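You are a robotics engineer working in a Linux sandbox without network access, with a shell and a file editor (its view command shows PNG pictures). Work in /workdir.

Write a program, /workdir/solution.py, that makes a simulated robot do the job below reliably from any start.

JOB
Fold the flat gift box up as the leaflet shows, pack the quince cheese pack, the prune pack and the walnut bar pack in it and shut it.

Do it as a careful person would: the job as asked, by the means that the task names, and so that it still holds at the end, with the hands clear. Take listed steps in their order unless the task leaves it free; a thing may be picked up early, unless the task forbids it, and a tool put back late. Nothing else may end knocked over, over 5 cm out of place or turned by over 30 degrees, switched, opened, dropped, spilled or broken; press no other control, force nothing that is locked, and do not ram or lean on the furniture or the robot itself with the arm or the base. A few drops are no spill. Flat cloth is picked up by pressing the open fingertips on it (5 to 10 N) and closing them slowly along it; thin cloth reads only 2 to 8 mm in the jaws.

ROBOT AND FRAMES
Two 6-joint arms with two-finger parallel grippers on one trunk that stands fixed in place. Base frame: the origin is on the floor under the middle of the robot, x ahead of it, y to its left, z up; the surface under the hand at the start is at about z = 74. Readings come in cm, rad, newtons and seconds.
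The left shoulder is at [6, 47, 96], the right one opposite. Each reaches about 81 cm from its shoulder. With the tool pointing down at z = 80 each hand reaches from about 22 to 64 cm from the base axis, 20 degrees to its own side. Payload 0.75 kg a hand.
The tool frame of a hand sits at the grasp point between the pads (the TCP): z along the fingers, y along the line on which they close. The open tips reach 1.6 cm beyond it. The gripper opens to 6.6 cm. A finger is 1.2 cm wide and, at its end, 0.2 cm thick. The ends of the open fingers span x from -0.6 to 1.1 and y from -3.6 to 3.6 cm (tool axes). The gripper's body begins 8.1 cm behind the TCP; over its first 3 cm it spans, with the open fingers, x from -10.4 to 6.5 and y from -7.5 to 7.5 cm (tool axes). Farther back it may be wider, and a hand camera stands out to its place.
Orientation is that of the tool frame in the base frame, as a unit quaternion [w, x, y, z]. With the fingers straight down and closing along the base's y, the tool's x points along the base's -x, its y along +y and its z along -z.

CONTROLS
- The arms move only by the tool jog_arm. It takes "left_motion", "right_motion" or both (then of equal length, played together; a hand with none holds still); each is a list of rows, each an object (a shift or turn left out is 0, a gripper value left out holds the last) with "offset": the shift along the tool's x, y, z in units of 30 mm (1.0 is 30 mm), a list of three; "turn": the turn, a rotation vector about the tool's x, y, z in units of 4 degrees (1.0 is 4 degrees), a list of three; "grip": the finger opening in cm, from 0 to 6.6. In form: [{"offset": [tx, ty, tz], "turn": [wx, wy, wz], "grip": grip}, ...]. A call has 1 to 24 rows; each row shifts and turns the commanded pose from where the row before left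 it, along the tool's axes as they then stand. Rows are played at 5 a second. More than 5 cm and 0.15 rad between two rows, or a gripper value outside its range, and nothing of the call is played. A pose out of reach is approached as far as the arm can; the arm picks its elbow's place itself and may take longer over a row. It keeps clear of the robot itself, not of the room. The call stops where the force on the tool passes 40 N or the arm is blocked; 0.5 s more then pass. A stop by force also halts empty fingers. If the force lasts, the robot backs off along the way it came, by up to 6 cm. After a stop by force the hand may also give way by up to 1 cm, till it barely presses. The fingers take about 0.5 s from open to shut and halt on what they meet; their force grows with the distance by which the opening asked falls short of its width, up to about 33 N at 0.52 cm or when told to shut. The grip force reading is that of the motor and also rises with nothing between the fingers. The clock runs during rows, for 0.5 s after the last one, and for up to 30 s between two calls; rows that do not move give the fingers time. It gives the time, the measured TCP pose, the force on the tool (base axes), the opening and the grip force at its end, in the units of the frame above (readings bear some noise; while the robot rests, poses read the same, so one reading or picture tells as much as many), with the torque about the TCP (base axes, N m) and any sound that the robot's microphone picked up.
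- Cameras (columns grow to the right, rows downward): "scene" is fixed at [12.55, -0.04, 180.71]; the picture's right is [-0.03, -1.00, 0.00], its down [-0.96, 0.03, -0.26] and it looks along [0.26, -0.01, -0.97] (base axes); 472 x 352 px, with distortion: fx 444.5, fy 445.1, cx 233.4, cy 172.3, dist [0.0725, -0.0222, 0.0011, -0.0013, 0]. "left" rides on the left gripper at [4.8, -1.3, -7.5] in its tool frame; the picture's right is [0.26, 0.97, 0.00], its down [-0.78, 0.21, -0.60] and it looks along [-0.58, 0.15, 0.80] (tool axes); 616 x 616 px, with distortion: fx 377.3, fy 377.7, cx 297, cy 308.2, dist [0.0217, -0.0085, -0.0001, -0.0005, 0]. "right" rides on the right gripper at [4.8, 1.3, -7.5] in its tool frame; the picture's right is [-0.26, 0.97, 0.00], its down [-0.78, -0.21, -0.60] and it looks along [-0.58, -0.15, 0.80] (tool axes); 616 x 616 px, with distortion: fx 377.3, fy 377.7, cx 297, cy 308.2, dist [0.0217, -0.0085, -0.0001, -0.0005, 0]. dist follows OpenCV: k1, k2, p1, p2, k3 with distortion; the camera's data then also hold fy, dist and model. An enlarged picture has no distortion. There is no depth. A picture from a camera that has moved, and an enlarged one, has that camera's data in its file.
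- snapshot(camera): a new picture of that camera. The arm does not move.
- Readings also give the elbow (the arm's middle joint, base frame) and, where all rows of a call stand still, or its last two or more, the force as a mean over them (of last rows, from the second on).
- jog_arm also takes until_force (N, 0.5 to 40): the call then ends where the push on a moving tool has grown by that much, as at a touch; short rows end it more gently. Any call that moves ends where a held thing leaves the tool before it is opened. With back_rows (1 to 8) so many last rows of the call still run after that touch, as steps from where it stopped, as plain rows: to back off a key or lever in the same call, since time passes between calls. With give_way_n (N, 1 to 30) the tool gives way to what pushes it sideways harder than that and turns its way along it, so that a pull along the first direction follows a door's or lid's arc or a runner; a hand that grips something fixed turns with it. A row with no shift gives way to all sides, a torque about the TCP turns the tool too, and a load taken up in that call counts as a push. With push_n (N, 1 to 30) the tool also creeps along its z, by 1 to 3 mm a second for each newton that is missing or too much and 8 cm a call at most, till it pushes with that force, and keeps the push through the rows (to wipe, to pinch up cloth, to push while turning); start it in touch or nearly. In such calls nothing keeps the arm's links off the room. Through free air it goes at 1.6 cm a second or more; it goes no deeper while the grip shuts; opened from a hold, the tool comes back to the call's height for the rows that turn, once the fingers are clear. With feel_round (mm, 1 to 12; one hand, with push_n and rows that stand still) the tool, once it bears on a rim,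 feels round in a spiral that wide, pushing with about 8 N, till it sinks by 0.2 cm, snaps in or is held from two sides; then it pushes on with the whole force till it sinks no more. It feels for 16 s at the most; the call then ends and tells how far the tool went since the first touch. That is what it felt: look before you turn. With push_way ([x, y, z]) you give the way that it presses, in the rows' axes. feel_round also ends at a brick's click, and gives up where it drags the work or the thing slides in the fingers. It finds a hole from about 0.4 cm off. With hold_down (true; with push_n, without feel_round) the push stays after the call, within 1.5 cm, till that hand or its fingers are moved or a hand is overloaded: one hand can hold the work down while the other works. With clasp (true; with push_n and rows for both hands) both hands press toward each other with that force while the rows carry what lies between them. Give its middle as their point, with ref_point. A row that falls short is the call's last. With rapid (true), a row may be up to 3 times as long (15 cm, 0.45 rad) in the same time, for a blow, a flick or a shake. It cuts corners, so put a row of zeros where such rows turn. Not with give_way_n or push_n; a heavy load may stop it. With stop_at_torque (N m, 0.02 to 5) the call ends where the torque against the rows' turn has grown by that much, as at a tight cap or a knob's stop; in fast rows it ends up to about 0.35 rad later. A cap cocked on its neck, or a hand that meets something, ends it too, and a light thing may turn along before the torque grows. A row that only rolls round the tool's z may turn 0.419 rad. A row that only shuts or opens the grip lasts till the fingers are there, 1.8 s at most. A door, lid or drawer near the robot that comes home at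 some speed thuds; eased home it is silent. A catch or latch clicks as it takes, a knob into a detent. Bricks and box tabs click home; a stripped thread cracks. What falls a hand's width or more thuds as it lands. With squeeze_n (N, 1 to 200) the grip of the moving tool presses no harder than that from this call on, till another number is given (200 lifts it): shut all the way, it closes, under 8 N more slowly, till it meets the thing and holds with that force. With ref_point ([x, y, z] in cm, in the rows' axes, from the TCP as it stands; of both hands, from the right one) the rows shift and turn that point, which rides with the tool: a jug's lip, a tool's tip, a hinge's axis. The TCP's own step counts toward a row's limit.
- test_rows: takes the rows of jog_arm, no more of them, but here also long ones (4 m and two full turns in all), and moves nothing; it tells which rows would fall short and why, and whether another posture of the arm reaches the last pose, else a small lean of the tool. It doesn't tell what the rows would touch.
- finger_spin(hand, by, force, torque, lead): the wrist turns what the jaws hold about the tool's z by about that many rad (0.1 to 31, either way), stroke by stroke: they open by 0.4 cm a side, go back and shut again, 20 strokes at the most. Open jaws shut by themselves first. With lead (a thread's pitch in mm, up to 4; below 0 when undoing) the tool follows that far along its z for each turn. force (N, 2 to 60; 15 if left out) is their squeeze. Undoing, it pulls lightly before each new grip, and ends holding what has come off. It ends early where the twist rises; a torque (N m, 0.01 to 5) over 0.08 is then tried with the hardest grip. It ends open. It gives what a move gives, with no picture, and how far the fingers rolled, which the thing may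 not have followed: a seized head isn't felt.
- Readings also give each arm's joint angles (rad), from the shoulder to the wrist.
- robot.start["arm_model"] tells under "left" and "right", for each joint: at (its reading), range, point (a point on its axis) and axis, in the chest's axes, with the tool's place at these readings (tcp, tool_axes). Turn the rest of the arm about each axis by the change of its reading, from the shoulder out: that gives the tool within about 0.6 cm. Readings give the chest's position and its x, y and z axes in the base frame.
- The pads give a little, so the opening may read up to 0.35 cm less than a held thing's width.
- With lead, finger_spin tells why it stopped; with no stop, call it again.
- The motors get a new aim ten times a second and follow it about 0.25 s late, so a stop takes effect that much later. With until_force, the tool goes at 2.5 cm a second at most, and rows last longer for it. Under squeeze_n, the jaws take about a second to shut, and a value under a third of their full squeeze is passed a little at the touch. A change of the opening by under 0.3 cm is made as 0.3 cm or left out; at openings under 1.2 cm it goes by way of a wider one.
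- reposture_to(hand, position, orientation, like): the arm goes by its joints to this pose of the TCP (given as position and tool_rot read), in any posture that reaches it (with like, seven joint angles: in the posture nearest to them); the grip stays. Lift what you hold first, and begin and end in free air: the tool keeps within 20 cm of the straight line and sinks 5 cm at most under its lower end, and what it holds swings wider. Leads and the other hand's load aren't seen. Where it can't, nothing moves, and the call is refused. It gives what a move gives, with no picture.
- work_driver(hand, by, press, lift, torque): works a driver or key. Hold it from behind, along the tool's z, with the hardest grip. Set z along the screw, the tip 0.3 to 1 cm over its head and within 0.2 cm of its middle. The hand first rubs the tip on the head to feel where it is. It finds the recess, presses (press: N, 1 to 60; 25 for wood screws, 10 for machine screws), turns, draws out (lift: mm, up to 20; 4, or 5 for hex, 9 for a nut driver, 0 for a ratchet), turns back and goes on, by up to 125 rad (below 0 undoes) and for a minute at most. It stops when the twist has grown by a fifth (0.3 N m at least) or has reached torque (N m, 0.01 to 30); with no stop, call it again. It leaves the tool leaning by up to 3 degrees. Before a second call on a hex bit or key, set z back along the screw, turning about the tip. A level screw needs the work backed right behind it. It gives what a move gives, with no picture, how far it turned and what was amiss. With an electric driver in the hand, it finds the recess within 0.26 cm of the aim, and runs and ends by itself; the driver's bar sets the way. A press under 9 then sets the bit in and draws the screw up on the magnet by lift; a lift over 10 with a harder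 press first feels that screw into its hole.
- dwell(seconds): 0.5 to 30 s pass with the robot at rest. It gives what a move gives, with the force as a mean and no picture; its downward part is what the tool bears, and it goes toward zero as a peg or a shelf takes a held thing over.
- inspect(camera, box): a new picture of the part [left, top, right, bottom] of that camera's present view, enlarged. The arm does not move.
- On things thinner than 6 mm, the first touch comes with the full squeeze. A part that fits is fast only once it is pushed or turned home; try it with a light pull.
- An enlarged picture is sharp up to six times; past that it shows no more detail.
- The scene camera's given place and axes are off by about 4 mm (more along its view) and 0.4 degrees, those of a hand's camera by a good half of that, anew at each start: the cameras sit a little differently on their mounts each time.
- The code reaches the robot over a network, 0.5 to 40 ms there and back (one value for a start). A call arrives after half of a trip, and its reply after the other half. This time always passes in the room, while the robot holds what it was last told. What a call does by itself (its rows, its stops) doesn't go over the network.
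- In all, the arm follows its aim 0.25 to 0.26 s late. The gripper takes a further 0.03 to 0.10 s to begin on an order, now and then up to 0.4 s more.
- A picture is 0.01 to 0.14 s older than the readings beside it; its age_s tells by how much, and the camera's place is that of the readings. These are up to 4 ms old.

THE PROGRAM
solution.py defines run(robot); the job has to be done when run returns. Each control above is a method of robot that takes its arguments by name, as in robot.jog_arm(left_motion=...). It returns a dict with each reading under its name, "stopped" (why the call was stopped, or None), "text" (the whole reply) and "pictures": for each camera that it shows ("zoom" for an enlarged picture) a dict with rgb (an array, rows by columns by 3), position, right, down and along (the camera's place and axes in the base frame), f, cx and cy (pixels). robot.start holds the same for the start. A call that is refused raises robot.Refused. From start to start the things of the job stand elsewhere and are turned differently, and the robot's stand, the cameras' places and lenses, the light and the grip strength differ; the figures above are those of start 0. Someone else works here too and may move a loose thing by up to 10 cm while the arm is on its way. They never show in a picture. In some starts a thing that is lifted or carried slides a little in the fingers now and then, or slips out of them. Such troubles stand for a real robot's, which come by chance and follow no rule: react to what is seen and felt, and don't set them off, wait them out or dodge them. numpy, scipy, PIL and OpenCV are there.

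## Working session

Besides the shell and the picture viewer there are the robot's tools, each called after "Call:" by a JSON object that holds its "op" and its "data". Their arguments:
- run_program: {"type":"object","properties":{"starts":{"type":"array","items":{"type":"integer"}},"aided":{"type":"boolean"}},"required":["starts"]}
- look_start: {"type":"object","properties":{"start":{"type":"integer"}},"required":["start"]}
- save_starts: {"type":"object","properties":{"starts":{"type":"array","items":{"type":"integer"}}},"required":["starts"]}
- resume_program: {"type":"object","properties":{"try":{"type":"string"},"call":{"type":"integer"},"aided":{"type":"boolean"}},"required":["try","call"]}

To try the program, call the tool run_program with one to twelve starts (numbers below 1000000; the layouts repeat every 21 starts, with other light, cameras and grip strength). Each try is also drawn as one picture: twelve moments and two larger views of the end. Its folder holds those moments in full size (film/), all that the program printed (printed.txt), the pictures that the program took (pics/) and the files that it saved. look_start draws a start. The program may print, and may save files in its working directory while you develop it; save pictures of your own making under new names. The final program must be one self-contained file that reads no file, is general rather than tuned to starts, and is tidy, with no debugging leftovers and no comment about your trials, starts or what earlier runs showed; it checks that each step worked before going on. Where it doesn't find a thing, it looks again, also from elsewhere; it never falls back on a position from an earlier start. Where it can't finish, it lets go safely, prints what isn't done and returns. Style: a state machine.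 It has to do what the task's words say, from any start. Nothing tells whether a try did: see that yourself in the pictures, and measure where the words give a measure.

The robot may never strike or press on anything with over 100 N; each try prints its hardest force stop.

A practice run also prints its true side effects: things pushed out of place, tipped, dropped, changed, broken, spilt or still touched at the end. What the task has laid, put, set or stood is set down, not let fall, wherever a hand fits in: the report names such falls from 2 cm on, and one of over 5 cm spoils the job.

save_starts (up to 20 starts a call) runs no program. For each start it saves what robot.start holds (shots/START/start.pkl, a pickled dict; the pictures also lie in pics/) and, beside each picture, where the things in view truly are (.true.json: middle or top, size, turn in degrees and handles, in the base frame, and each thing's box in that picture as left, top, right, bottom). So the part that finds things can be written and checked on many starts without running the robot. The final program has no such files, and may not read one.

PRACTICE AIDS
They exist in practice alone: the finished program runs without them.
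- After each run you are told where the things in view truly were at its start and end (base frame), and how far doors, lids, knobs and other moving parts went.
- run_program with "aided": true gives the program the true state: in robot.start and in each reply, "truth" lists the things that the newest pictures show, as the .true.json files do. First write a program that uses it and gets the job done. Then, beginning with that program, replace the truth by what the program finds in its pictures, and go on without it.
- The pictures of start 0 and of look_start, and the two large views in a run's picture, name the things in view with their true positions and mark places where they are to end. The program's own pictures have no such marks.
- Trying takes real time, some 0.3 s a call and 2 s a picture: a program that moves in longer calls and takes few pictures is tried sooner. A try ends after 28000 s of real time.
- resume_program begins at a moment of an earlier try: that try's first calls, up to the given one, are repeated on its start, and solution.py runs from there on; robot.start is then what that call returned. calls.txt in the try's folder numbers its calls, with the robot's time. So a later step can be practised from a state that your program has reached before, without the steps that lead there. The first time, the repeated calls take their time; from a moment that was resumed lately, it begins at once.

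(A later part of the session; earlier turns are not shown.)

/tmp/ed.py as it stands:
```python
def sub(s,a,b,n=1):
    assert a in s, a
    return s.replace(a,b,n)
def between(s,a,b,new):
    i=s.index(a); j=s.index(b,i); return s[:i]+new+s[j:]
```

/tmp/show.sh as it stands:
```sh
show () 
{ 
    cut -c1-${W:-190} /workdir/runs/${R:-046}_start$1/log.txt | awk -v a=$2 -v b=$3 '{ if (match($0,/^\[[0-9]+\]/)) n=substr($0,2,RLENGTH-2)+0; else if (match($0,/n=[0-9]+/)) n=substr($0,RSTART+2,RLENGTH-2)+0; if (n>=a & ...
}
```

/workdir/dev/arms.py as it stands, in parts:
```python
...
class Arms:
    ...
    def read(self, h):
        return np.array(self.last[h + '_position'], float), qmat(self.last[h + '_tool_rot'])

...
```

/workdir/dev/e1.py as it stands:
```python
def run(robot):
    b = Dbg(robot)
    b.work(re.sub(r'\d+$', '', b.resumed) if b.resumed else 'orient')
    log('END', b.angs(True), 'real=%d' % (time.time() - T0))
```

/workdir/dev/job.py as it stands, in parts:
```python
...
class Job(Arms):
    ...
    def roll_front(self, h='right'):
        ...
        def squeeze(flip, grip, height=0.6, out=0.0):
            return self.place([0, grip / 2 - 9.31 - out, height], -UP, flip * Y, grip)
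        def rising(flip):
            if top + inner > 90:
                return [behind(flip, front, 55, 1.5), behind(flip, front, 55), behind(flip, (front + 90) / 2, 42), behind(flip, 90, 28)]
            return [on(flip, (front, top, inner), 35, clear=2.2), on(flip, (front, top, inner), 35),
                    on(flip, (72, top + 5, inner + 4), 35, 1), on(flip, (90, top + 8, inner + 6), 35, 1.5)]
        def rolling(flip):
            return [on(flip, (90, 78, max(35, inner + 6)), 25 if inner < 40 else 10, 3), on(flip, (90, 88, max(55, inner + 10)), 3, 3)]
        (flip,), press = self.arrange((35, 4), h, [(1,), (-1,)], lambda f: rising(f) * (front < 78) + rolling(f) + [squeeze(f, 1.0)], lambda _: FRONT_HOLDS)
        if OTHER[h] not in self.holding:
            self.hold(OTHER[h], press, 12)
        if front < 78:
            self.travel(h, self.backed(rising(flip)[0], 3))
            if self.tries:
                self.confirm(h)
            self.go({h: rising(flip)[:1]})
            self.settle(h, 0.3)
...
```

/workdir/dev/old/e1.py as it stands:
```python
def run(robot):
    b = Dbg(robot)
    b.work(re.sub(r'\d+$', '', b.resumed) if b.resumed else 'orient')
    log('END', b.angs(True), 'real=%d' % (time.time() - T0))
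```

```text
truly, at the end (base frame, cm): flat gift box middle [38.7, 3.3, 74.1], turned -2.0 degrees; quince cheese pack middle [46.7, -29.0, 75.1], turned -125.0 degrees; flat gift box inside top [38.7, 3.5, 74.3], turned -2.0 degrees; prune pack middle [29.5, -43.2, 75.1], turned 66.0 degrees; walnut bar pack middle [36.3, -29.9, 75.0], turned 30.0 degrees; flat gift box inner wall middle [38.3, -9.9, 80.5], turned to 5.3 degrees (shut 90.0, open 0.0); flat gift box wall top middle [38.3, -9.9, 77.6], turned to 48.1 degrees (shut 90.0, open 0.0); flat gift box right side middle [47.5, 3.0, 76.7], turned to 86.2 degrees (shut 90.0, open 0.0); flat gift box right back ear middle [44.9, 11.8, 76.9], turned to 93.2 degrees (shut 90.0, open 0.0); flat gift box left back ear middle [33.1, 12.2, 76.7], turned to 92.0 degrees (shut 90.0, open 0.0); flat gift box left side middle [30.0, 3.5, 76.7], turned to 89.6 degrees (shut 90.0, open 0.0); flat gift box back wall middle [39.0, 15.0, 74.1], turned to 0.1 degrees (shut 90.0, open 0.0); flat gift box front wall middle [38.3, -7.9, 75.7], turned to 37.7 degrees (shut 90.0, open 0.0); flat gift box left front ear middle [32.7, -5.4, 76.7], turned to 89.4 degrees (shut 90.0, open 0.0); flat gift box right front ear middle [44.3, -5.8, 76.9], turned to 88.7 degrees (shut 90.0, open 0.0); flat gift box lid middle [39.4, 26.2, 74.2], turned to -0.1 degrees (shut 90.0, open 0.0)
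truly, parts that move: flat gift box left side turns from 90 (shut) to 0 (open) degrees: 0 at the start, 0 to 150.9 on the way, 89.6 at the end; flat gift box front wall turns from 90 (shut) to 0 (open) degrees: -0 at the start, -0.8 to 81.7 on the way, 37.7 at the end; flat gift box left front ear turns from 90 (shut) to 0 (open) degrees: -0 at the start, -44.9 to 151.1 on the way, 89.4 at the end; flat gift box back wall turns from 90 (shut) to 0 (open) degrees: -0 at the start, -1.4 to 0.5 on the way, 0.1 at the end; flat gift box left back ear turns from 90 (shut) to 0 (open) degrees: 0 at the start, -44.8 to 154.9 on the way, 92 at the end; flat gift box wall top turns from 90 (shut) to 0 (open) degrees: -0 at the start, -1.6 to 86.1 on the way, 48.1 at the end; flat gift box right side turns from 90 (shut) to 0 (open) degrees: 0 at the start, 0 to 145.7 on the way, 86.2 at the end; flat gift box inner wall turns from 90 (shut) to 0 (open) degrees: 0 at the start, -3.3 to 23.1 on the way, 5.3 at the end

start 15: the program ran to its end; ended at 618 s after 286 calls; force stops 0; side effects: sweet box is still touched; picture: runs/053_start15/film.png
truly, at the start (base frame, cm): flat gift box middle [43.8, 8.0, 74.1], turned 11.0 degrees; quince cheese pack middle [25.9, -15.4, 75.1], turned -45.0 degrees; flat gift box inside top [43.7, 8.2, 74.3], turned 11.0 degrees; prune pack middle [28.5, -35.7, 75.1], turned 92.0 degrees; walnut bar pack middle [56.9, -24.0, 75.0], turned 30.0 degrees; flat gift box left side middle [32.8, 6.0, 74.1], turned to 0.0 degrees (shut 90.0, open 0.0); flat gift box left back ear middle [30.6, 17.4, 74.1], turned to 0.0 degrees (shut 90.0, open 0.0); flat gift box back wall middle [41.6, 19.6, 74.1], turned to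 -0.0 degrees (shut 90.0, open 0.0); flat gift box left front ear middle [35.0, -5.6, 74.1], turned to -0.0 degrees (shut 90.0, open 0.0); flat gift box front wall middle [46.0, -3.5, 74.1], turned to -0.0 degrees (shut 90.0, open 0.0); flat gift box left lid wing middle [29.4, 29.0, 74.1], turned to 0.0 degrees (shut 90.0, open 0.0); flat gift box wall top middle [46.5, -6.3, 74.1], turned to -0.0 degrees (shut 90.0, open 0.0); flat gift box right side middle [54.8, 10.1, 74.1], turned to 0.0 degrees (shut 90.0, open 0.0); flat gift box lid middle [39.5, 30.6, 74.1], turned to 0.0 degrees (shut 90.0, open 0.0); flat gift box right back ear middle [52.6, 21.6, 74.1], turned to 0.0 degrees (shut 90.0, open 0.0); flat gift box inner wall middle [47.0, -9.1, 74.1], turned to 0.0 degrees (shut 90.0, open 0.0)
truly, at the end (base frame, cm): flat gift box middle [37.2, 3.3, 74.1], turned 1.0 degrees; quince cheese pack middle [33.6, -27.2, 75.1], turned 0.0 degrees; flat gift box inside top [37.2, 3.4, 74.3], turned 1.0 degrees; walnut bar pack middle [53.6, -29.1, 75.0], turned 31.0 degrees; flat gift box inner wall middle [37.4, -9.8, 80.5], turned to 5.1 degrees (shut 90.0, open 0.0); flat gift box left back ear middle [31.3, 11.9, 76.7], turned to 92.2 degrees (shut 90.0, open 0.0); flat gift box back wall middle [37.0, 15.0, 74.2], turned to 0.2 degrees (shut 90.0, open 0.0); flat gift box right back ear middle [43.0, 12.0, 76.9], turned to 93.9 degrees (shut 90.0, open 0.0); flat gift box wall top middle [37.4, -9.9, 77.6], turned to 49.7 degrees (shut 90.0, open 0.0); flat gift box left side middle [28.6, 3.1, 76.7], turned to 90.4 degrees (shut 90.0, open 0.0); flat gift box front wall middle [37.4, -7.9, 75.7], turned to 37.7 degrees (shut 90.0, open 0.0); flat gift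 box right side middle [46.0, 3.4, 76.7], turned to 86.6 degrees (shut 90.0, open 0.0); flat gift box left front ear middle [31.7, -5.6, 76.7], turned to 90.2 degrees (shut 90.0, open 0.0); flat gift box right front ear middle [43.2, -5.5, 76.9], turned to 88.6 degrees (shut 90.0, open 0.0); flat gift box lid middle [36.8, 26.2, 74.2], turned to -0.2 degrees (shut 90.0, open 0.0); flat gift box left lid wing middle [26.6, 26.4, 74.2], turned to 0.1 degrees (shut 90.0, open 0.0)
truly, parts that move: flat gift box left side turns from 90 (shut) to 0 (open) degrees: 0 at the start, 0 to 155.6 on the way, 90.4 at the end; flat gift box left back ear turns from 90 (shut) to 0 (open) degrees: 0 at the start, -61.3 to 154.9 on the way, 92.2 at the end; flat gift box back wall turns from 90 (shut) to 0 (open) degrees: -0 at the start, -1.7 to 0.2 on the way, 0.2 at the end; flat gift box left front ear turns from 90 (shut) to 0 (open) degrees: -0 at the start, -61.4 to 151.9 on the way, 90.2 at the end; flat gift box front wall turns from 90 (shut) to 0 (open) degrees: -0 at the start, -0.7 to 86.2 on the way, 37.7 at the end; flat gift box left lid wing turns from 90 (shut) to 0 (open) degrees: 0 at the start, 0 to 0.2 on the way, 0.1 at the end; flat gift box wall top turns from 90 (shut) to 0 (open) degrees: -0 at the start, -0.4 to 87.3 on the way, 49.7 at the end; flat gift box right side turns from 90 (shut) to 0 (open) degrees: 0 at the start, 0 to 146.1 on the way, 86.6 at the end

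start 17: the program ran to its end; ended at 593 s after 282 calls; force stops 1, the hardest at 40 N; side effects: sweet box is still touched; picture: runs/053_start17/film.png
truly, at the start (base frame, cm): flat gift box middle [37.3, 17.4, 74.1], turned -12.0 degrees; quince cheese pack middle [50.9, -29.9, 75.1], turned 108.0 degrees; flat gift box inside top [37.3, 17.6, 74.3], turned -12.0 degrees; prune pack middle [44.9, -6.6, 75.1], turned -62.0 degrees; walnut bar pack middle [33.0, -20.3, 75.0], turned 159.0 degrees; flat gift box left front ear middle [23.9, 8.2, 74.1], turned to -0.0 degrees (shut 90.0, open 0.0); flat gift box front wall middle [34.8, 6.0, 74.1], turned to -0.0 degrees (shut 90.0, open 0.0); flat gift box wall top middle [34.2, 3.1, 74.1], turned to -0.0 degrees (shut 90.0, open 0.0); flat gift box inner wall middle [33.7, 0.3, 74.1], turned to 0.0 degrees (shut 90.0, open 0.0); flat gift box left side middle [26.3, 19.7, 74.1], turned to 0.0 degrees (shut 90.0, open 0.0); flat gift box right front ear middle [45.8, 3.6, 74.1], turned to -0.0 degrees (shut 90.0, open 0.0); flat gift box right side middle [48.2, 15.1, 74.1], turned to 0.0 degrees (shut 90.0, open 0.0); flat gift box left back ear middle [28.7, 31.2, 74.1], turned to 0.0 degrees (shut 90.0, open 0.0); flat gift box back wall middle [39.7, 28.9, 74.1], turned to -0.0 degrees (shut 90.0, open 0.0); flat gift box right back ear middle [50.6, 26.6, 74.1], turned to 0.0 degrees (shut 90.0, open 0.0); box leaflet middle [71.0, 3.5, 87.3], turned -83.0 degrees
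truly, at the end (base frame, cm): flat gift box middle [35.1, 3.6, 74.1], turned -1.0 degrees; quince cheese pack middle [50.9, -29.9, 75.1], turned 108.0 degrees; flat gift box inside top [35.1, 3.7, 74.3], turned -1.0 degrees; prune pack middle [42.4, -34.0, 75.1], turned -61.0 degrees; walnut bar pack middle [33.3, -27.9, 75.0], turned 158.0 degrees; flat gift box inner wall middle [34.8, -9.5, 80.4], turned to 2.6 degrees (shut 90.0, open 0.0); flat gift box left back ear middle [29.5, 12.4, 76.8], turned to 92.6 degrees (shut 90.0, open 0.0); flat gift box back wall middle [35.4, 15.3, 74.2], turned to 0.1 degrees (shut 90.0, open 0.0); flat gift box right back ear middle [41.3, 12.0, 76.8], turned to 93.8 degrees (shut 90.0, open 0.0); flat gift box wall top middle [34.8, -9.7, 77.5], turned to 55.4 degrees (shut 90.0, open 0.0); flat gift box front wall middle [34.9, -7.7, 75.7], turned to 36.3 degrees (shut 90.0, open 0.0); flat gift box left side middle [26.4, 3.8, 76.7], turned to 88.2 degrees (shut 90.0, open 0.0); flat gift box left front ear middle [29.1, -5.1, 76.8], turned to 89.4 degrees (shut 90.0, open 0.0); flat gift box right side middle [43.9, 3.3, 76.7], turned to 87.5 degrees (shut 90.0, open 0.0); flat gift box right front ear middle [40.7, -5.4, 76.8], turned to 89.3 degrees (shut 90.0, open 0.0); flat gift box lid middle [35.7, 26.5, 74.2], turned to -0.1 degrees (shut 90.0, open 0.0)
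truly, parts that move: flat gift box left front ear turns from 90 (shut) to 0 (open) degrees: -0 at the start, -34.6 to 150.5 on the way, 89.4 at the end; flat gift box front wall turns from 90 (shut) to 0 (open) degrees: -0 at the start, -0.2 to 90.3 on the way, 36.3 at the end; flat gift box wall top turns from 90 (shut) to 0 (open) degrees: -0 at the start, -3.3 to 96.6 on the way, 55.4 at the end; flat gift box inner wall turns from 90 (shut) to 0 (open) degrees: 0 at the start, -14.4 to 57.1 on the way, 2.6 at the end; flat gift box left side turns from 90 (shut) to 0 (open) degrees: 0 at the start, 0 to 148.3 on the way, 88.2 at the end; flat gift box right front ear turns from 90 (shut) to 0 (open) degrees: -0 at the start, -29.5 to 150.3 on the way, 89.3 at the end; flat gift box right side turns from 90 (shut) to 0 (open) degrees: 0 at the start, 0 to 147.2 on the way, 87.5 at the end; flat gift box left back ear turns from 90 (shut) to 0 (open) degrees: 0 at the start, -34.6 to 156.1 on the way, 92.6 at the end

start 19: the program ran to its end; ended at 558 s after 283 calls; force stops 0; side effects: sweet box is still touched; picture: runs/053_start19/film.png
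truly, at the start (base frame, cm): flat gift box middle [33.7, 0.7, 74.1], turned -8.0 degrees; quince cheese pack middle [36.8, -26.0, 75.1], turned 161.0 degrees; flat gift box inside top [33.7, 0.9, 74.3], turned -8.0 degrees; prune pack middle [25.8, -24.1, 75.1], turned 44.0 degrees; walnut bar pack middle [55.1, -28.4, 75.0], turned -42.0 degrees; flat gift box back wall middle [35.3, 12.3, 74.1], turned to -0.0 degrees (shut 90.0, open 0.0); flat gift box right side middle [44.8, -0.8, 74.1], turned to 0.0 degrees (shut 90.0, open 0.0); flat gift box inner wall middle [31.3, -16.6, 74.1], turned to 0.0 degrees (shut 90.0, open 0.0); flat gift box left side middle [22.6, 2.2, 74.1], turned to 0.0 degrees (shut 90.0, open 0.0); flat gift box right back ear middle [46.3, 10.8, 74.1], turned to 0.0 degrees (shut 90.0, open 0.0); flat gift box front wall middle [32.1, -10.9, 74.1], turned to -0.0 degrees (shut 90.0, open 0.0); flat gift box left back ear middle [24.1, 13.8, 74.1], turned to 0.0 degrees (shut 90.0, open 0.0); flat gift box wall top middle [31.7, -13.8, 74.1], turned to -0.0 degrees (shut 90.0, open 0.0); flat gift box right front ear middle [43.2, -12.4, 74.1], turned to -0.0 degrees (shut 90.0, open 0.0); flat gift box left front ear middle [21.0, -9.4, 74.1], turned to -0.0 degrees (shut 90.0, open 0.0); flat gift box lid middle [36.8, 23.4, 74.1], turned to 0.0 degrees (shut 90.0, open 0.0)
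truly, at the end (base frame, cm): flat gift box middle [35.4, 3.4, 74.1], turned 0.0 degrees; quince cheese pack middle [36.3, -28.6, 75.1], turned 165.0 degrees; flat gift box inside top [35.4, 3.5, 74.3], turned 0.0 degrees; prune pack middle [29.1, -36.3, 75.1], turned 44.0 degrees; walnut bar pack middle [55.1, -28.4, 75.0], turned -42.0 degrees; flat gift box inner wall middle [35.3, -9.8, 80.3], turned to 6.5 degrees (shut 90.0, open 0.0); flat gift box left back ear middle [29.3, 12.1, 77.1], turned to 93.2 degrees (shut 90.0, open 0.0); flat gift box back wall middle [35.5, 15.1, 74.1], turned to 0.1 degrees (shut 90.0, open 0.0); flat gift box right back ear middle [41.4, 12.0, 76.8], turned to 93.8 degrees (shut 90.0, open 0.0); flat gift box wall top middle [35.3, -9.9, 77.5], turned to 50.9 degrees (shut 90.0, open 0.0); flat gift box front wall middle [35.3, -7.9, 75.7], turned to 35.9 degrees (shut 90.0, open 0.0); flat gift box left side middle [26.4, 3.4, 76.7], turned to 82.0 degrees (shut 90.0, open 0.0); flat gift box left front ear middle [29.3, -5.5, 77.1], turned to 88.9 degrees (shut 90.0, open 0.0); flat gift box right front ear middle [41.2, -5.5, 76.8], turned to 89.7 degrees (shut 90.0, open 0.0); flat gift box right side middle [44.2, 3.3, 76.7], turned to 87.4 degrees (shut 90.0, open 0.0); flat gift box lid middle [35.5, 26.3, 74.2], turned to -0.1 degrees (shut 90.0, open 0.0)
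truly, parts that move: flat gift box back wall turns from 90 (shut) to 0 (open) degrees: -0 at the start, -1.9 to 0.8 on the way, 0.1 at the end; flat gift box right side turns from 90 (shut) to 0 (open) degrees: 0 at the start, 0 to 146.9 on the way, 87.4 at the end; flat gift box inner wall turns from 90 (shut) to 0 (open) degrees: 0 at the start, -7.6 to 49.8 on the way, 6.5 at the end; flat gift box left side turns from 90 (shut) to 0 (open) degrees: 0 at the start, 0 to 138.6 on the way, 82 at the end; flat gift box right back ear turns from 90 (shut) to 0 (open) degrees: 0 at the start, -28.1 to 157.7 on the way, 93.8 at the end; flat gift box front wall turns from 90 (shut) to 0 (open) degrees: -0 at the start, -1.6 to 84.6 on the way, 35.9 at the end; flat gift box left back ear turns from 90 (shut) to 0 (open) degrees: 0 at the start, -10.6 to 156.8 on the way, 93.2 at the end; flat gift box wall top turns from 90 (shut) to 0 (open) degrees: -0 at the start, -0.8 to 89.5 on the way, 50.9 at the end
```

```bash
cd /workdir/dev; ./s 053
```

```text
053_start0 orient0 calibrate4 clear21 sides54 > > ears122 > front_up212 > front_top237 > front_roll254 
  File "solution.py", line 1007, in choose 
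  File "solution.py", line 988, in rank 
  File "solution.py", line 1367, in <lambda> 
TypeError: can't multiply sequence by non-int of type 'numpy.bool'
053_start12 orient0 calibrate4 clear22 sides43 > (near_be -12/-26) > ears127 > > > front_up248 > (inner 26/1) 
  !! front_up 265 the card is not between the fingers
     > front_top313 > front_roll329 
  File "solution.py", line 1007, in choose 
  File "solution.py", line 988, in rank 
  File "solution.py", line 1367, in <lambda> 
TypeError: can't multiply sequence by non-int of type 'numpy.bool'
053_start13 orient0 calibrate4 clear22 sides69 > > (near 25/38) ears152 > front_up242 > (inner 29/0) front_top266 > front_roll283 
  File "solution.py", line 1007, in choose 
  File "solution.py", line 988, in rank 
  File "solution.py", line 1367, in <lambda> 
TypeError: can't multiply sequence by non-int of type 'numpy.bool'
053_start14 orient0 calibrate4 clear23 sides44 > (near 23/5) (near_fe -10/0) (near_be -11/0) 
  !! sides 89 the fold "near" has sprung back
     > ears151 > > > front_up276 > (inner 22/0) front_top300 > front_roll319 
  File "solution.py", line 1007, in choose 
  File "solution.py", line 988, in rank 
  File "solution.py", line 1367, in <lambda> 
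TypeError: can't multiply sequence by non-int of type 'numpy.bool'
053_start15 orient0 calibrate4 clear22 sides56 > (near 28/40) (near_fe -12/-33) (near_be -13/-33) > ears141 > > front_up244 > front_top270 > front_roll286 
  File "solution.py", line 1007, in choose 
  File "solution.py", line 988, in rank 
  File "solution.py", line 1367, in <lambda> 
TypeError: can't multiply sequence by non-int of type 'numpy.bool'
053_start16 orient0 calibrate4 clear23 sides58 > > ears141 > > front_up247 > front_top272 > front_roll288 
  File "solution.py", line 1007, in choose 
  File "solution.py", line 988, in rank 
  File "solution.py", line 1367, in <lambda> 
TypeError: can't multiply sequence by non-int of type 'numpy.bool'
053_start17 orient0 calibrate4 clear22 sides55 > (near 25/40) ears125 > front_up215 > 
  !! front_up 231 stopped in row 11 (right hand): the force on the tool passed its limit at 40 N (the readings are from after t
     > (inner 0/25) (front -0/13) (inner 25/37) front_top264 > front_roll282 
  File "solution.py", line 1007, in choose 
  File "solution.py", line 988, in rank 
  File "solution.py", line 1367, in <lambda> 
TypeError: can't multiply sequence by non-int of type 'numpy.bool'
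053_start19 orient0 calibrate4 clear19 sides54 > > (near 26/6) (near_fe -11/-1) (near_be -12/-1) ears153 > front_up242 > front_top267 > front_roll283 
  File "solution.py", line 1007, in choose 
  File "solution.py", line 988, in rank 
  File "solution.py", line 1367, in <lambda> 
TypeError: can't multiply sequence by non-int of type 'numpy.bool'
053_start2 orient0 calibrate4 clear20 sides26 > (near 25/46) ears112 > > front_up219 > front_top243 > front_roll260 
  File "solution.py", line 1007, in choose 
  File "solution.py", line 988, in rank 
  File "solution.py", line 1367, in <lambda> 
TypeError: can't multiply sequence by non-int of type 'numpy.bool'
053_start3 orient0 calibrate4 clear23 sides57 (near_fe -13/-27) (near_be -12/-27) > ears123 > > front_up232 > (top -1/9) (inner 19/8) front_top256 > front_roll272 
  File "solution.py", line 1007, in choose 
  File "solution.py", line 988, in rank 
  File "solution.py", line 1367, in <lambda> 
TypeError: can't multiply sequence by non-int of type 'numpy.bool'
053_start6 orient0 calibrate4 clear22 sides55 > ears121 > > > front_up260 > (front 1/16) (inner 26/3) front_top286 > front_roll304 
  File "solution.py", line 1007, in choose 
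  File "solution.py", line 988, in rank 
  File "solution.py", line 1367, in <lambda> 
TypeError: can't multiply sequence by non-int of type 'numpy.bool'
053_start9 orient0 calibrate4 clear23 sides57 (near 26/9) > 
  !! sides 110 stopped in row 2 (right hand): the force on the tool passed its limit at 40 N (the readings are from after the s
     > 
  !! sides 131 stopped in row 2 (right hand): the force on the tool passed its limit at 40 N (the readings are from after the s
     > ears166 > > front_up271 > (inner 24/0) front_top296 > front_roll314 
  File "solution.py", line 1007, in choose 
  File "solution.py", line 988, in rank 
  File "solution.py", line 1367, in <lambda> 
TypeError: can't multiply sequence by non-int of type 'numpy.bool'
```

```bash
cd /workdir/dev; python3 - <<'E'
exec(open('/tmp/ed.py').read())
s=open('job.py').read()
s=sub(s,"lambda f: rising(f) * (front < 78) + rolling(f) + [squeeze(f, 1.0)]","lambda f: (rising(f) if front < 78 else []) + rolling(f) + [squeeze(f, 1.0)]")
open('job.py','w').write(s)
E
for k in 6 9 12 13 14 15 16 17 19 0 2 3; do echo "-- $k"; awk '/^== front_up/{p=1} /^== front_top/{p=0} p' ../runs/053_start$k/log.txt | grep -E "\] (down|in|up|more|under|shut|front up) |STOP|choose right" | sed -E 's/l:\[[^]]*\] e=\[[^]]*\] F=\[[^]]*\] g=[0-9.]+ //; s/ g=6\.[0-9]+//; s/ near_.e\??=-?[0-9]+| far_.e\??=-?[0-9]+//g' | cut -c1-130 | grep -v "choose right -"; done
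```

```text
-- 6
   choose right 0.4 (-1,) [-0.0, 1.0, 0.6, -0.3, -0.6, -0.7]
[271] down r:[0.1,-20.3,-0.1] e=[0.1,0.1,-0.1] F=[-1,-4,14] 
[273] in r:[0.2,-19.7,-0.0] e=[0.2,0.0,0.0] F=[-12,-26,14]  
[274] up r:[-0.7,-16.2,3.8] e=[-0.7,0.8,-0.4] F=[-3,-7,-3] front=27 inner=9 top=10 box=37.9,3.4,1
[277] under r:[0.1,-15.8,3.0] e=[0.1,-0.3,-0.3] F=[-2,-3,-7] g=3.02 front=22 inner=4 top=5 
[279] shut r:[0.2,-16.0,3.0] e=[0.2,0.7,0.4] F=[2,4,3] g=0.22 front=18 inner=19 top=15 box=37.9,3.3,0
[280] front up r:[-0.2,-10.4,7.7] e=[-0.2,-0.6,-1.1] F=[-5,-8,-3] g=0.18 back=2 front=89 inner=-9 top=-4 box=37.8,2.8,0 tilt 2
-- 9
   choose right 0.4 (-1,) [-0.0, 1.0, 0.6, -0.3, -0.7, -0.7]
[281] down r:[-0.3,-20.5,0.0] e=[-0.3,-0.1,-0.0] F=[-2,-4,15]  
[283] in r:[-0.5,-19.3,0.0] e=[-0.5,0.4,0.0] F=[-6,-18,6]  box=37.4,3.2,-2
[284] up r:[-0.6,-16.8,4.0] e=[-0.6,0.2,-0.4] F=[-3,-8,-3] front=22 inner=10 top=11 
[287] under r:[-0.1,-16.0,3.1] e=[-0.1,-0.4,-0.2] F=[0,-3,-8] g=3.03 front=18 inner=4 top=5 
[289] shut r:[-0.1,-16.1,3.0] e=[-0.1,0.6,0.5] F=[2,5,5] g=0.24 front=12 inner=23 top=16 box=37.5,3.0,-2
[290] front up r:[-0.3,-10.7,7.9] e=[-0.3,-0.9,-0.9] F=[-8,-12,-2] g=0.21 front=84 inner=-4 top=-3 box=37.3,2.7,-3
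-- 12
   choose right 0.4 (-1,) [-0.0, 1.0, 0.6, -0.3, -0.6, -0.7]
[257] down r:[-0.3,-20.6,-0.0] e=[-0.3,-0.2,-0.1] F=[0,-3,16]  
[259] in r:[-0.1,-19.8,0.0] e=[-0.1,-0.1,0.1] F=[-5,-21,9]  box=38.0,3.7,1
[260] up r:[-1.2,-15.9,4.2] e=[-1.2,1.2,-0.1] F=[-5,-5,-2] inner=1 far=86 top=1 box=38.1,4.7,1
[263] under r:[-0.4,-15.6,3.2] e=[-0.4,-0.1,-0.1] F=[-2,-1,-7] g=3.0 top=0 
   choose right 0.5 (-1,) [-0.0, 5.0, 0.3, 0.2, -0.1, -1.0]
[298] down r:[-0.2,-20.6,0.0] e=[-0.2,-0.2,-0.0] F=[-2,-4,18]  box=35.0,3.6,-1
[300] in r:[-0.0,-19.8,0.0] e=[-0.0,-0.1,0.0] F=[-10,-26,10]  box=35.1,3.5,0
[301] up r:[0.1,-17.0,4.6] e=[0.1,0.0,0.3] F=[-3,-12,8] inner=54 top=12 box=35.2,3.6,0
[304] under r:[-0.2,-15.9,3.1] e=[-0.2,-0.4,-0.2] F=[-1,-4,-7] g=3.02 front=5 inner=32 top=6 
[306] shut r:[0.1,-16.4,2.9] e=[0.1,0.3,0.3] F=[3,5,3] g=0.2 front=6 inner=38 top=9 box=35.2,3.5,0
[307] front up r:[-0.0,-10.5,8.4] e=[-0.0,-0.7,-0.4] F=[-9,-13,1] g=0.2 front=84 inner=-6 top=-2 box=35.1,3.3,-1
-- 13
   choose right 0.5 (-1,) [0.0, 5.0, 0.3, 0.2, -0.1, -1.0]
[251] down r:[-0.4,-20.6,0.0] e=[-0.4,-0.2,-0.0] F=[0,-1,13]  
[253] in r:[-0.3,-19.5,0.0] e=[-0.3,0.2,0.0] F=[-2,-19,4] near=86 box=34.4,4.1,0
[254] up r:[-0.5,-16.9,4.2] e=[-0.5,0.1,-0.1] F=[-5,-11,0] front=22 inner=12 top=14 box=34.5,3.8,0
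[257] under r:[-0.1,-15.9,3.2] e=[-0.1,-0.4,-0.1] F=[-1,-4,-7] g=3.02 front=20 inner=4 top=5 
[259] shut r:[-0.2,-16.0,3.1] e=[-0.2,0.6,0.5] F=[1,4,5] g=0.2 front=12 inner=23 top=16 box=34.5,3.6,-1
[260] front up r:[-0.3,-10.7,8.2] e=[-0.3,-0.9,-0.6] F=[-9,-14,-3] g=0.2 back=1 front=83 inner=-5 top=-2 box=34.3,3.4,-1 tilt 1
-- 14
   choose right 0.4 (-1,) [-0.0, 1.0, 0.6, -0.3, -0.7, -0.7]
[285] down r:[-0.2,-20.6,0.0] e=[-0.2,-0.2,-0.0] F=[-4,-5,20]  
[287] in r:[0.1,-19.7,0.0] e=[0.1,-0.0,0.0] F=[-12,-24,11]  box=38.8,3.5,-2
[288] up r:[-0.6,-16.8,3.8] e=[-0.6,0.2,-0.5] F=[-2,-9,-1] front=21 inner=10 top=11 box=38.9,3.8,-1
[291] under r:[0.1,-16.1,3.0] e=[0.1,-0.6,-0.3] F=[0,-4,-7] g=3.04 front=18 inner=5 top=6 
[293] shut r:[0.1,-16.2,3.0] e=[0.1,0.4,0.4] F=[3,4,5] g=0.23 front=11 inner=23 top=17 box=38.8,3.6,-1
[294] front up r:[0.1,-10.8,8.0] e=[0.1,-1.0,-0.8] F=[-8,-13,-2] g=0.2 front=81 inner=-3 top=-2 box=38.7,3.4,-1
-- 15
   choose right 0.5 (-1,) [-0.0, 5.0, 0.3, 0.2, -0.1, -1.0]
[255] down r:[-0.3,-20.8,0.0] e=[-0.3,-0.3,-0.0] F=[-1,-4,12]  
[257] in r:[-0.2,-19.7,0.0] e=[-0.2,0.0,0.0] F=[-6,-20,4]  box=37.1,3.8,2
[258] up r:[-0.1,-17.2,4.5] e=[-0.1,-0.2,0.2] F=[-4,-12,4] inner=46 top=16 box=37.2,3.9,2
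[261] under r:[-0.0,-15.9,3.3] e=[-0.0,-0.4,-0.0] F=[-1,-3,-6] g=3.02 front=6 inner=27 top=8 box=37.2,3.8,2
[263] shut r:[0.0,-16.2,2.9] e=[0.0,0.4,0.3] F=[1,3,4] g=0.21 inner=35 top=11 
[264] front up r:[-0.1,-10.4,8.3] e=[-0.1,-0.6,-0.4] F=[-11,-13,0] g=0.21 front=85 inner=-8 top=0 box=37.1,3.5,1
-- 16
   choose right 0.4 (-1,) [0.0, 1.0, 0.6, -0.3, -0.7, -0.7]
[257] down r:[-0.0,-20.7,0.0] e=[-0.0,-0.3,-0.0] F=[-3,-4,16]  box=38.2,3.6,0
[259] in r:[0.1,-19.7,0.0] e=[0.1,-0.0,0.0] F=[-10,-22,11] top=0 
[260] up r:[0.3,-17.2,4.5] e=[0.3,-0.2,0.2] F=[-5,-12,4] inner=42 top=20 box=38.3,3.7,0
[263] under r:[0.0,-15.8,3.0] e=[0.0,-0.3,-0.4] F=[-1,-3,-6] g=3.04 front=6 inner=26 top=11 
[265] shut r:[0.2,-16.3,2.7] e=[0.2,0.3,0.1] F=[1,4,3] g=0.18 front=7 inner=33 top=13 box=38.4,3.6,0
[266] front up r:[0.0,-10.6,7.9] e=[0.0,-0.9,-0.8] F=[-10,-14,-2] g=0.18 front=83 inner=-8 top=2 box=38.3,3.3,0
-- 17
   choose right 0.4 (-1,) [-0.0, 5.0, 0.3, 0.2, -0.1, -1.0]
[225] down r:[-0.1,-20.3,0.2] e=[-0.1,0.1,0.1] F=[-4,-7,24]  
[227] in r:[0.0,-19.8,0.2] e=[0.0,-0.1,0.0] F=[-8,-23,10] top=0 box=35.0,4.2,-1
[228] up r:[0.2,-17.1,4.7] e=[0.2,-0.0,0.2] F=[-3,-14,8] inner=57 top=8 box=35.1,4.3,-1
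  STOP 231 stopped in row 11 (right hand): the force on the tool passed its limit at 40 N (the readings are from after the stop); 
   choose right 0.4 (-1,) [0.0, 5.0, 0.3, 0.2, -0.1, -1.0]
[249] down r:[-0.1,-20.5,0.1] e=[-0.1,-0.0,0.1] F=[-5,-6,19]  
[251] in r:[-0.9,-17.6,0.6] e=[-0.9,2.1,0.4] F=[-2,-7,1] front=3 inner=34 top=3 box=35.2,3.9,-1
[252] up r:[-0.9,-16.6,4.0] e=[-0.9,0.4,-0.5] F=[-5,-9,-3] front=19 inner=40 top=6 box=35.3,3.6,-1
[255] under r:[-0.0,-16.0,2.9] e=[-0.0,-0.5,-0.5] F=[-3,-4,-7] g=3.03 front=11 inner=34 box=35.3,3.7,-1
[257] shut r:[0.1,-16.5,2.5] e=[0.1,0.1,-0.1] F=[3,4,2] g=0.18 front=17 inner=33 box=35.3,3.7,0
[258] front up r:[-0.1,-10.7,7.8] e=[-0.1,-0.9,-1.0] F=[-10,-16,-3] g=0.18 back=4 front=89 inner=-13 top=-3 box=35.2,3.6,-1 tilt 4
-- 19
   choose right 0.5 (-1,) [-0.0, 5.0, 0.3, 0.2, -0.1, -1.0]
[252] down r:[-0.0,-20.6,0.1] e=[-0.0,-0.2,0.1] F=[-6,-9,22]  
[254] in r:[0.1,-19.8,0.1] e=[0.1,-0.1,0.0] F=[-6,-22,6]  
[255] up r:[0.3,-17.1,4.7] e=[0.3,-0.1,0.2] F=[-2,-12,4] inner=50 top=14 box=35.4,3.8,0
[258] under r:[0.1,-15.8,3.1] e=[0.1,-0.3,-0.3] F=[0,-3,-8] g=3.06 front=6 inner=30 top=8 box=35.5,3.8,0
[260] shut r:[0.2,-16.4,2.8] e=[0.2,0.2,0.2] F=[1,3,1] g=0.18 front=8 inner=36 top=9 box=35.5,3.6,0
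[261] front up r:[0.0,-10.7,8.1] e=[0.0,-0.9,-0.7] F=[-8,-13,0] g=0.18 front=83 inner=-6 top=-1 box=35.4,3.4,0
-- 0
   choose right 0.5 (-1,) [0.0, 5.0, 0.3, 0.2, -0.1, -1.0]
[222] down r:[-0.4,-20.7,0.0] e=[-0.4,-0.3,-0.0] F=[-6,-10,22]  
[224] in r:[0.0,-19.8,0.1] e=[0.0,-0.1,0.0] F=[-4,-21,13]  box=35.4,4.1,0
[225] up r:[0.1,-16.8,4.8] e=[0.1,0.2,0.5] F=[-2,-11,5] inner=57 top=12 
[228] under r:[-0.0,-15.8,3.3] e=[-0.0,-0.2,-0.1] F=[0,-3,-7] g=3.03 front=6 inner=34 top=5 
[230] shut r:[0.1,-16.5,2.7] e=[0.1,0.2,0.2] F=[3,5,3] g=0.2 front=7 inner=39 top=7 box=35.4,4.0,0
[231] front up r:[-0.1,-10.8,8.1] e=[-0.1,-1.0,-0.7] F=[-7,-13,0] g=0.2 front=84 inner=-4 top=-3 box=35.3,3.7,-1
-- 2
   choose right 0.4 (-1,) [0.0, 5.0, 0.3, 0.2, -0.1, -1.0]
[228] down r:[-0.5,-20.6,0.1] e=[-0.5,-0.2,0.0] F=[-10,-11,26]  
[230] in r:[-0.2,-19.8,0.1] e=[-0.2,-0.1,-0.0] F=[-7,-23,12]  box=34.5,3.7,-2
[231] up r:[0.0,-16.5,4.9] e=[0.0,0.5,0.5] F=[-3,-10,7] inner=58 top=12 box=34.7,3.9,-1
[234] under r:[-0.2,-15.7,3.1] e=[-0.2,-0.2,-0.3] F=[-2,-4,-7] g=3.02 front=5 inner=34 top=5 
[236] shut r:[-0.0,-16.2,2.7] e=[-0.0,0.5,0.1] F=[1,4,0] g=0.2 front=7 inner=39 top=7 
[237] front up r:[-0.1,-10.5,8.1] e=[-0.1,-0.7,-0.7] F=[-8,-14,-1] g=0.21 front=82 inner=-3 top=-2 box=34.6,3.8,-1
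-- 3
   choose right 0.5 (-1,) [0.0, 5.0, 0.3, 0.2, -0.1, -1.0]
[241] down r:[-0.0,-20.6,0.2] e=[-0.0,-0.2,0.1] F=[2,-2,18]  
[243] in r:[0.0,-19.7,0.2] e=[0.0,-0.0,0.0] F=[-4,-19,8]  
[244] up r:[0.3,-17.6,4.6] e=[0.3,-0.5,0.1] F=[-3,-14,4] inner=28 top=28 box=38.5,4.3,6
[247] under r:[0.2,-16.0,3.3] e=[0.2,-0.5,-0.0] F=[0,-3,-7] g=3.04 front=6 inner=15 top=16 box=38.6,4.3,6
[249] shut r:[0.3,-16.2,3.0] e=[0.3,0.4,0.4] F=[0,2,4] g=0.2 front=5 inner=24 top=23 box=38.6,4.2,6
[250] front up r:[0.2,-10.7,8.4] e=[0.2,-0.9,-0.3] F=[-10,-13,0] g=0.2 front=80 inner=-6 top=3 box=38.6,4.0,6
```

```bash
cd /workdir/dev; ./mk e1.py 053_start6 front_roll304; python3 -m pyflakes ../solution.py 2>&1 | head
```

```text
resume 053_start6 call 304
python3.13: No module named pyflakes
```

Call:
{"op": "resume_program", "data": {"try": "053_start6", "call": 304, "aided": true}}

```text
start 6: the program ran to its end; ended at 1148 s after 252 calls; force stops 0; side effects: none; picture: runs/054_start6/film.png
truly, at the start (base frame, cm): flat gift box middle [40.5, 8.1, 74.1], turned -19.0 degrees; quince cheese pack middle [38.3, -21.9, 75.1], turned 1.0 degrees; flat gift box inside top [40.5, 8.2, 74.3], turned -19.0 degrees; prune pack middle [40.8, -35.4, 75.1], turned 69.0 degrees; walnut bar pack middle [52.0, -18.3, 75.0], turned -28.0 degrees; flat gift box left side middle [29.9, 11.8, 74.1], turned to 0.0 degrees (shut 90.0, open 0.0); flat gift box front wall middle [36.6, -3.0, 74.1], turned to -0.0 degrees (shut 90.0, open 0.0); flat gift box left front ear middle [26.1, 0.6, 74.1], turned to -0.0 degrees (shut 90.0, open 0.0); flat gift box wall top middle [35.7, -5.7, 74.1], turned to -0.0 degrees (shut 90.0, open 0.0); flat gift box left back ear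 middle [33.7, 22.8, 74.1], turned to 0.0 degrees (shut 90.0, open 0.0); flat gift box back wall middle [44.3, 19.2, 74.1], turned to -0.0 degrees (shut 90.0, open 0.0); flat gift box inner wall middle [34.8, -8.4, 74.1], turned to 0.0 degrees (shut 90.0, open 0.0); flat gift box right side middle [51.1, 4.4, 74.1], turned to 0.0 degrees (shut 90.0, open 0.0); flat gift box right front ear middle [47.2, -6.7, 74.1], turned to -0.0 degrees (shut 90.0, open 0.0); flat gift box right back ear middle [54.9, 15.4, 74.1], turned to 0.0 degrees (shut 90.0, open 0.0); flat gift box lid middle [48.0, 29.7, 74.1], turned to 0.0 degrees (shut 90.0, open 0.0)
truly, at the end (base frame, cm): flat gift box wall top middle [37.3, -17.0, 79.3], turned to 89.2 degrees (shut 90.0, open 0.0); flat gift box front wall middle [37.3, -17.3, 76.7], turned to 89.4 degrees (shut 90.0, open 0.0); flat gift box inner wall middle [37.3, -16.6, 76.7], turned to 90.0 degrees (shut 90.0, open 0.0); flat gift box lid flap middle [37.3, -16.1, 76.5], turned to 85.5 degrees (shut 90.0, open 0.0); flat gift box lid middle [37.3, -7.4, 78.9], turned to 94.3 degrees (shut 90.0, open 0.0); flat gift box left side middle [28.6, -8.1, 76.7], turned to 89.6 degrees (shut 90.0, open 0.0); flat gift box left lid wing middle [29.2, -7.6, 76.9], turned to 91.5 degrees (shut 90.0, open 0.0); flat gift box right side middle [46.0, -8.1, 76.7], turned to 89.6 degrees (shut 90.0, open 0.0); flat gift box right lid wing middle [45.5, -7.7, 76.9], turned to 90.0 degrees (shut 90.0, open 0.0)
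truly, parts that move: flat gift box left side turns from 90 (shut) to 0 (open) degrees: 0 at the start, 0 to 150.6 on the way, 89.6 at the end; flat gift box front wall turns from 90 (shut) to 0 (open) degrees: -0 at the start, -1.3 to 90.5 on the way, 89.4 at the end; flat gift box left front ear turns from 90 (shut) to 0 (open) degrees: -0 at the start, -43.8 to 150.8 on the way, 89.6 at the end; flat gift box wall top turns from 90 (shut) to 0 (open) degrees: -0 at the start, -4.7 to 97.4 on the way, 89.2 at the end; flat gift box left back ear turns from 90 (shut) to 0 (open) degrees: 0 at the start, -43.7 to 156.9 on the way, 89.9 at the end; flat gift box back wall turns from 90 (shut) to 0 (open) degrees: -0 at the start, -2.1 to 90.6 on the way, 87.9 at the end; flat gift box inner wall turns from 90 (shut) to 0 (open) degrees: 0 at the start, -9.7 to 108.8 on the way, 90 at the end; flat gift box right side turns from 90 (shut) to 0 (open) degrees: 0 at the start, 0 to 146.6 on the way, 89.6 at the end
The box is folded, packed and shut.
```

```bash
cd /workdir/dev; ./s 054; . /tmp/show.sh; R=054 W=170 show 6 300 345
```

```text
054_start6 front_roll304 > click back_up326 wings_in345 flap_in380 wings_upright397 > (back 0/13) lid_up444 pack470 shut_lid526 
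  END back?=88 front=89 inner=90 near_be?=90 near_fe?=90 near_wing=92 near=90 lid=94 flap=86 far_be?=90 far_fe?=90 far_wing=90 far=90 top=89 real=1724
== front_roll n=304 t=618 real=943
   choose right 0.7 (1,) [0.0, 1.0, 0.6, -0.3, -0.6, -0.7]
   place [35.0, 4.0, 0.0] 0.7
[307] upright r:[-0.1,-5.5,6.7] e=[-0.1,-0.0,-0.5] F=[-8,-9,4] g=4.82 front=88 inner=4 far_fe=90 top=70 box=38.0,2.6,-1
[308] bend r:[-0.1,-6.3,2.5] e=[-0.1,-0.1,-0.2] F=[-9,-8,6] g=3.28 inner=42 far=90 top=97 
[309] low r:[0.3,-7.8,1.0] e=[0.3,-0.2,0.4] F=[-10,-14,8] g=3.35 front=89 inner=53 
[311] squeeze 89.9/71.4/108.8 r:[0.3,-9.1,1.4] e=[0.3,-0.3,-0.9] F=[13,17,-12] g=0.83 front=90 inner=109 near=88 far=88 top=71 box=38.0,2.5,-1
  SOUND 312 click, click
[312] pushed 8 89.6/81.4/99.0 6.1 r:[0.1,-9.2,0.1] e=[0.1,-0.4,-0.8] F=[-3,-2,14] g=0.94 inner=99 near=89 far=89 top=81 box=37.9,2.4,-1
[313] rolled 89.5/81.4/97.7 r:[0.5,-9.2,7.3] e=[0.5,-0.4,-0.2] F=[0,-1,-5] g=3.02 inner=98 box=38.0,2.4,-1
[315] look r 0.81 105 d=[0.2,0.5,0.6]   
[321] seat 90.1/89.1/90.0 r:[0.1,-8.6,5.3] e=[0.1,-0.2,-0.2] F=[-1,-2,18] g=6.59 inner=90 top=89 
[326] look s 0.92 469 d=[0.2,0.4,0.7] WRONG {top: 84/89, inner: 97/90} front=89 box=37.9,2.4,-1
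== back_up n=326 t=663 real=1022
   choose left 1.3 (15, -1) 
[328] look r* 0.56 60 d=[0.2,0.5,0.7] WRONG {top: 84/89, inner: 96/90}  
[332] clamp r:[-0.0,-8.8,1.5] e=[-0.0,-0.0,-0.3] F=[6,9,1] g=0.83 front=90 inner=91 top=90 
[333] tipped r:[-0.1,-9.5,1.5] e=[-0.1,0.0,-0.4] F=[6,9,-4] g=0.83 back=-2 box=37.7,1.8,0 tilt 19
[335] look l* 0.58 94 d=[0.2,0.9,0.3] WRONG {top: 84/90, inner: 96/91} lid=-1 box=37.9,1.7,-1 tilt 19
[337] shut l:[-0.1,31.5,12.8] e=[-0.1,0.3,-0.2] F=[-6,-1,4] g=0.18  
[338] level l:[-0.1,29.9,13.3] e=[-0.1,0.5,-0.0] F=[6,2,-7] g=0.18 r:[0.1,-8.7,1.5] e=[0.0,-0.1,-0.3] F=[-6,-11,5] g=0.83 lid=14 flap=-1 box=37.9,2.3,-1 tilt 1
[339] flap l:[-0.2,8.1,24.6] e=[-0.2,0.6,-0.1] F=[-7,11,-4] g=0.18 lid=12 flap=0 box=37.8,2.4,-1
[345] look s 0.92 464 d=[0.1,0.4,0.6] WRONG {top: 83/89, inner: 96/90, lid: -4/-1} back=35 front=89 inner=90 lid=-1 top=89 box=37.9,2.5,-1
== wings_in n=345 t=708 real=1081
   choose left 1.3 (-20, 1) 
```

```bash
cd /workdir/dev; . /tmp/show.sh; R=053 W=170 show 19 118 153 | grep -v bear; for k in 6 9 12 13 14 15 16 17 19 0 2 3; do grep -E "\] (over|held) l:\[-" ../runs/053_start$k/log.txt | sed -E 's/ g=[0-9.]+//; s/ near_be\??=-?[0-9]+//; s/ box=.*//' | tr '\n' '|' | cut -c1-260; echo; done
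```

```text
[119] look l 1.00 37 d=[-0.2,0.2,-0.3]   
[123] wiped l:[2.5,20.9,0.5] e=[0.6,-0.4,0.0] F=[-7,4,5] g=4.99 r:[5.4,-15.0,0.6] e=[0.8,-0.4,0.1] F=[-9,-4,6] g=5.08  box=40.5,3.7,1
[124] dragged l:[2.0,21.3,0.7] e=[0.2,-0.0,0.2] F=[7,-5,-6] g=4.99 r:[5.5,-15.0,0.6] e=[0.9,-0.4,0.1] F=[4,3,5] g=5.04  box=40.6,3.7,1
[129] look s 0.95 389 d=[-0.2,0.3,0.5]   box=40.3,3.7,0
   choose left 0.1 (-3, 10, 1) [4.0, -5.0, 0.6, 0.1, 0.7, -0.7]
[131] look r 0.82 121 d=[-0.1,0.3,0.5]   
[136] look l* 0.46 53 d=[-0.3,0.1,-0.4]   box=40.4,3.9,1
[138] look l* 0.31 25 d=[-0.2,0.1,-0.5]   
[139] down l:[-14.5,-2.9,0.1] e=[-0.0,0.1,0.0] F=[-3,2,15] g=6.6  
[141] in l:[-13.7,-2.9,0.1] e=[-0.0,0.1,-0.0] F=[-16,4,8] g=6.6 r:[3.7,-5.0,0.9] e=[-0.3,0.0,0.2] F=[2,-2,21] g=4.99  
[142] up l:[-8.7,-1.6,4.1] e=[2.5,1.4,-0.5] F=[-4,4,-2] g=6.6 near=6 box=40.6,3.8,1
[144] look l* 0.31 29 d=[-0.3,0.2,-0.4] WRONG {near: 26/6}  box=40.6,3.9,1
[145] beside l:[-14.5,-3.2,0.5] e=[-0.2,-0.0,0.1] F=[-1,3,4] g=6.6  
[147] over l:[-6.0,-3.8,2.2] e=[-1.2,-0.4,-0.2] F=[-12,7,10] g=3.7 near_be=-2 near_fe=-2 near=136 box=41.3,3.7,2
[148] held l:[-5.8,-3.7,2.1] e=[-1.0,-0.3,-0.3] F=[-9,3,10] g=3.73 near_be=-8 near_fe=-8 near=139 box=41.4,3.8,2
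[153] look s 0.87 396 d=[-0.2,0.3,0.4] WRONG {near: 105/82, near_fe: -11/-1, near_be: -12/-1} near_be=-1 near_fe=-1 near=82 box=41.3,3.8,1
== sides n=153 t=274 real=513
== ears n=153 t=274 real=513
   choose right 1.3 (1,) [0.0, 19.0, 0.4, 0.4, 0.2, -0.9]
[73] over l:[-5.2,-0.3,2.4] e=[-0.4,-0.1,0.1] F=[-13,11,18] near_fe=-16 near=143|[74] held l:[-4.9,-0.2,2.0] e=[-0.2,-0.1,-0.3] F=[-8,4,12] near_fe=-44 near=151 |

[75] over l:[-5.1,-3.5,2.4] e=[-0.3,-0.2,0.0] F=[-13,11,14] near_fe=-8 near=140|[76] held l:[-4.9,-3.5,2.2] e=[-0.1,-0.1,-0.2] F=[-7,4,11] near_fe=-22 near=144 |

[78] over l:[-5.8,-3.3,2.5] e=[-1.1,-0.2,0.1] F=[-14,12,18] near_fe=-14 near=143|[79] held l:[-5.5,-3.3,2.0] e=[-0.7,-0.2,-0.4] F=[-10,6,12] near_fe=-54 near=153 |

[146] over l:[-5.6,-3.6,2.4] e=[-0.8,-0.2,0.0] F=[-13,9,15] near_fe=-9 near=140|[147] held l:[-5.4,-3.5,2.2] e=[-0.6,-0.2,-0.2] F=[-8,3,12] near_fe=-26 near=146 |

[82] over l:[-7.6,-6.7,0.9] e=[-2.8,-0.4,-1.5] F=[-17,10,5] near=81 far_fe=1|[83] held l:[-7.4,-6.7,0.8] e=[-2.6,-0.3,-1.5] F=[-14,6,5] near=80|[103] over l:[-5.6,-3.5,2.4] e=[-0.8,-0.1,0.0] F=[-15,13,17] near_fe=-14 near=143 |[104] held l:[-5.3,-3.5,2.0] e=[-

[93] over l:[-5.7,-3.4,2.5] e=[-0.9,0.0,0.1] F=[-18,16,20] near_fe=-18 near=144 |[94] held l:[-5.3,-3.4,1.9] e=[-0.5,0.0,-0.5] F=[-8,3,10] near_fe=-61 near=156|

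[94] over l:[-5.3,-6.5,2.5] e=[-0.5,-0.1,0.1] F=[-16,14,18] near_fe=-5 near=140|[95] held l:[-5.0,-6.4,2.1] e=[-0.2,-0.1,-0.3] F=[-9,5,11] near_fe=-28 near=148 |

[119] over l:[-5.6,-6.4,2.4] e=[-0.8,-0.1,0.0] F=[-14,14,17] near_fe=-12 near=142|[120] held l:[-5.3,-6.4,2.1] e=[-0.5,-0.0,-0.3] F=[-8,3,12] near_fe=-35 near=148 |

[147] over l:[-6.0,-3.8,2.2] e=[-1.2,-0.4,-0.2] F=[-12,7,10] near_fe=-2 near=136|[148] held l:[-5.8,-3.7,2.1] e=[-1.0,-0.3,-0.3] F=[-9,3,10] near_fe=-8 near=139|

[91] over l:[-5.5,-3.0,2.4] e=[-0.7,0.1,0.0] F=[-13,10,16] near_fe=-13 near=142|[92] held l:[-5.2,-3.0,2.1] e=[-0.4,0.1,-0.2] F=[-9,5,13] near_fe=-32 near=148 |

[105] over l:[-5.3,-6.2,2.5] e=[-0.6,-0.1,0.2] F=[-10,9,14] near_fe=-11 near=141|[106] held l:[-5.0,-6.2,2.2] e=[-0.3,-0.1,-0.1] F=[-7,4,11] near_fe=-28 near=147|

[75] over l:[-5.2,-0.1,2.5] e=[-0.4,0.0,0.1] F=[-13,13,19] near_fe=-18 near=144|[76] held l:[-4.9,-0.1,1.9] e=[-0.1,0.1,-0.4] F=[-7,5,10] near_fe=-53 near=153 |
```

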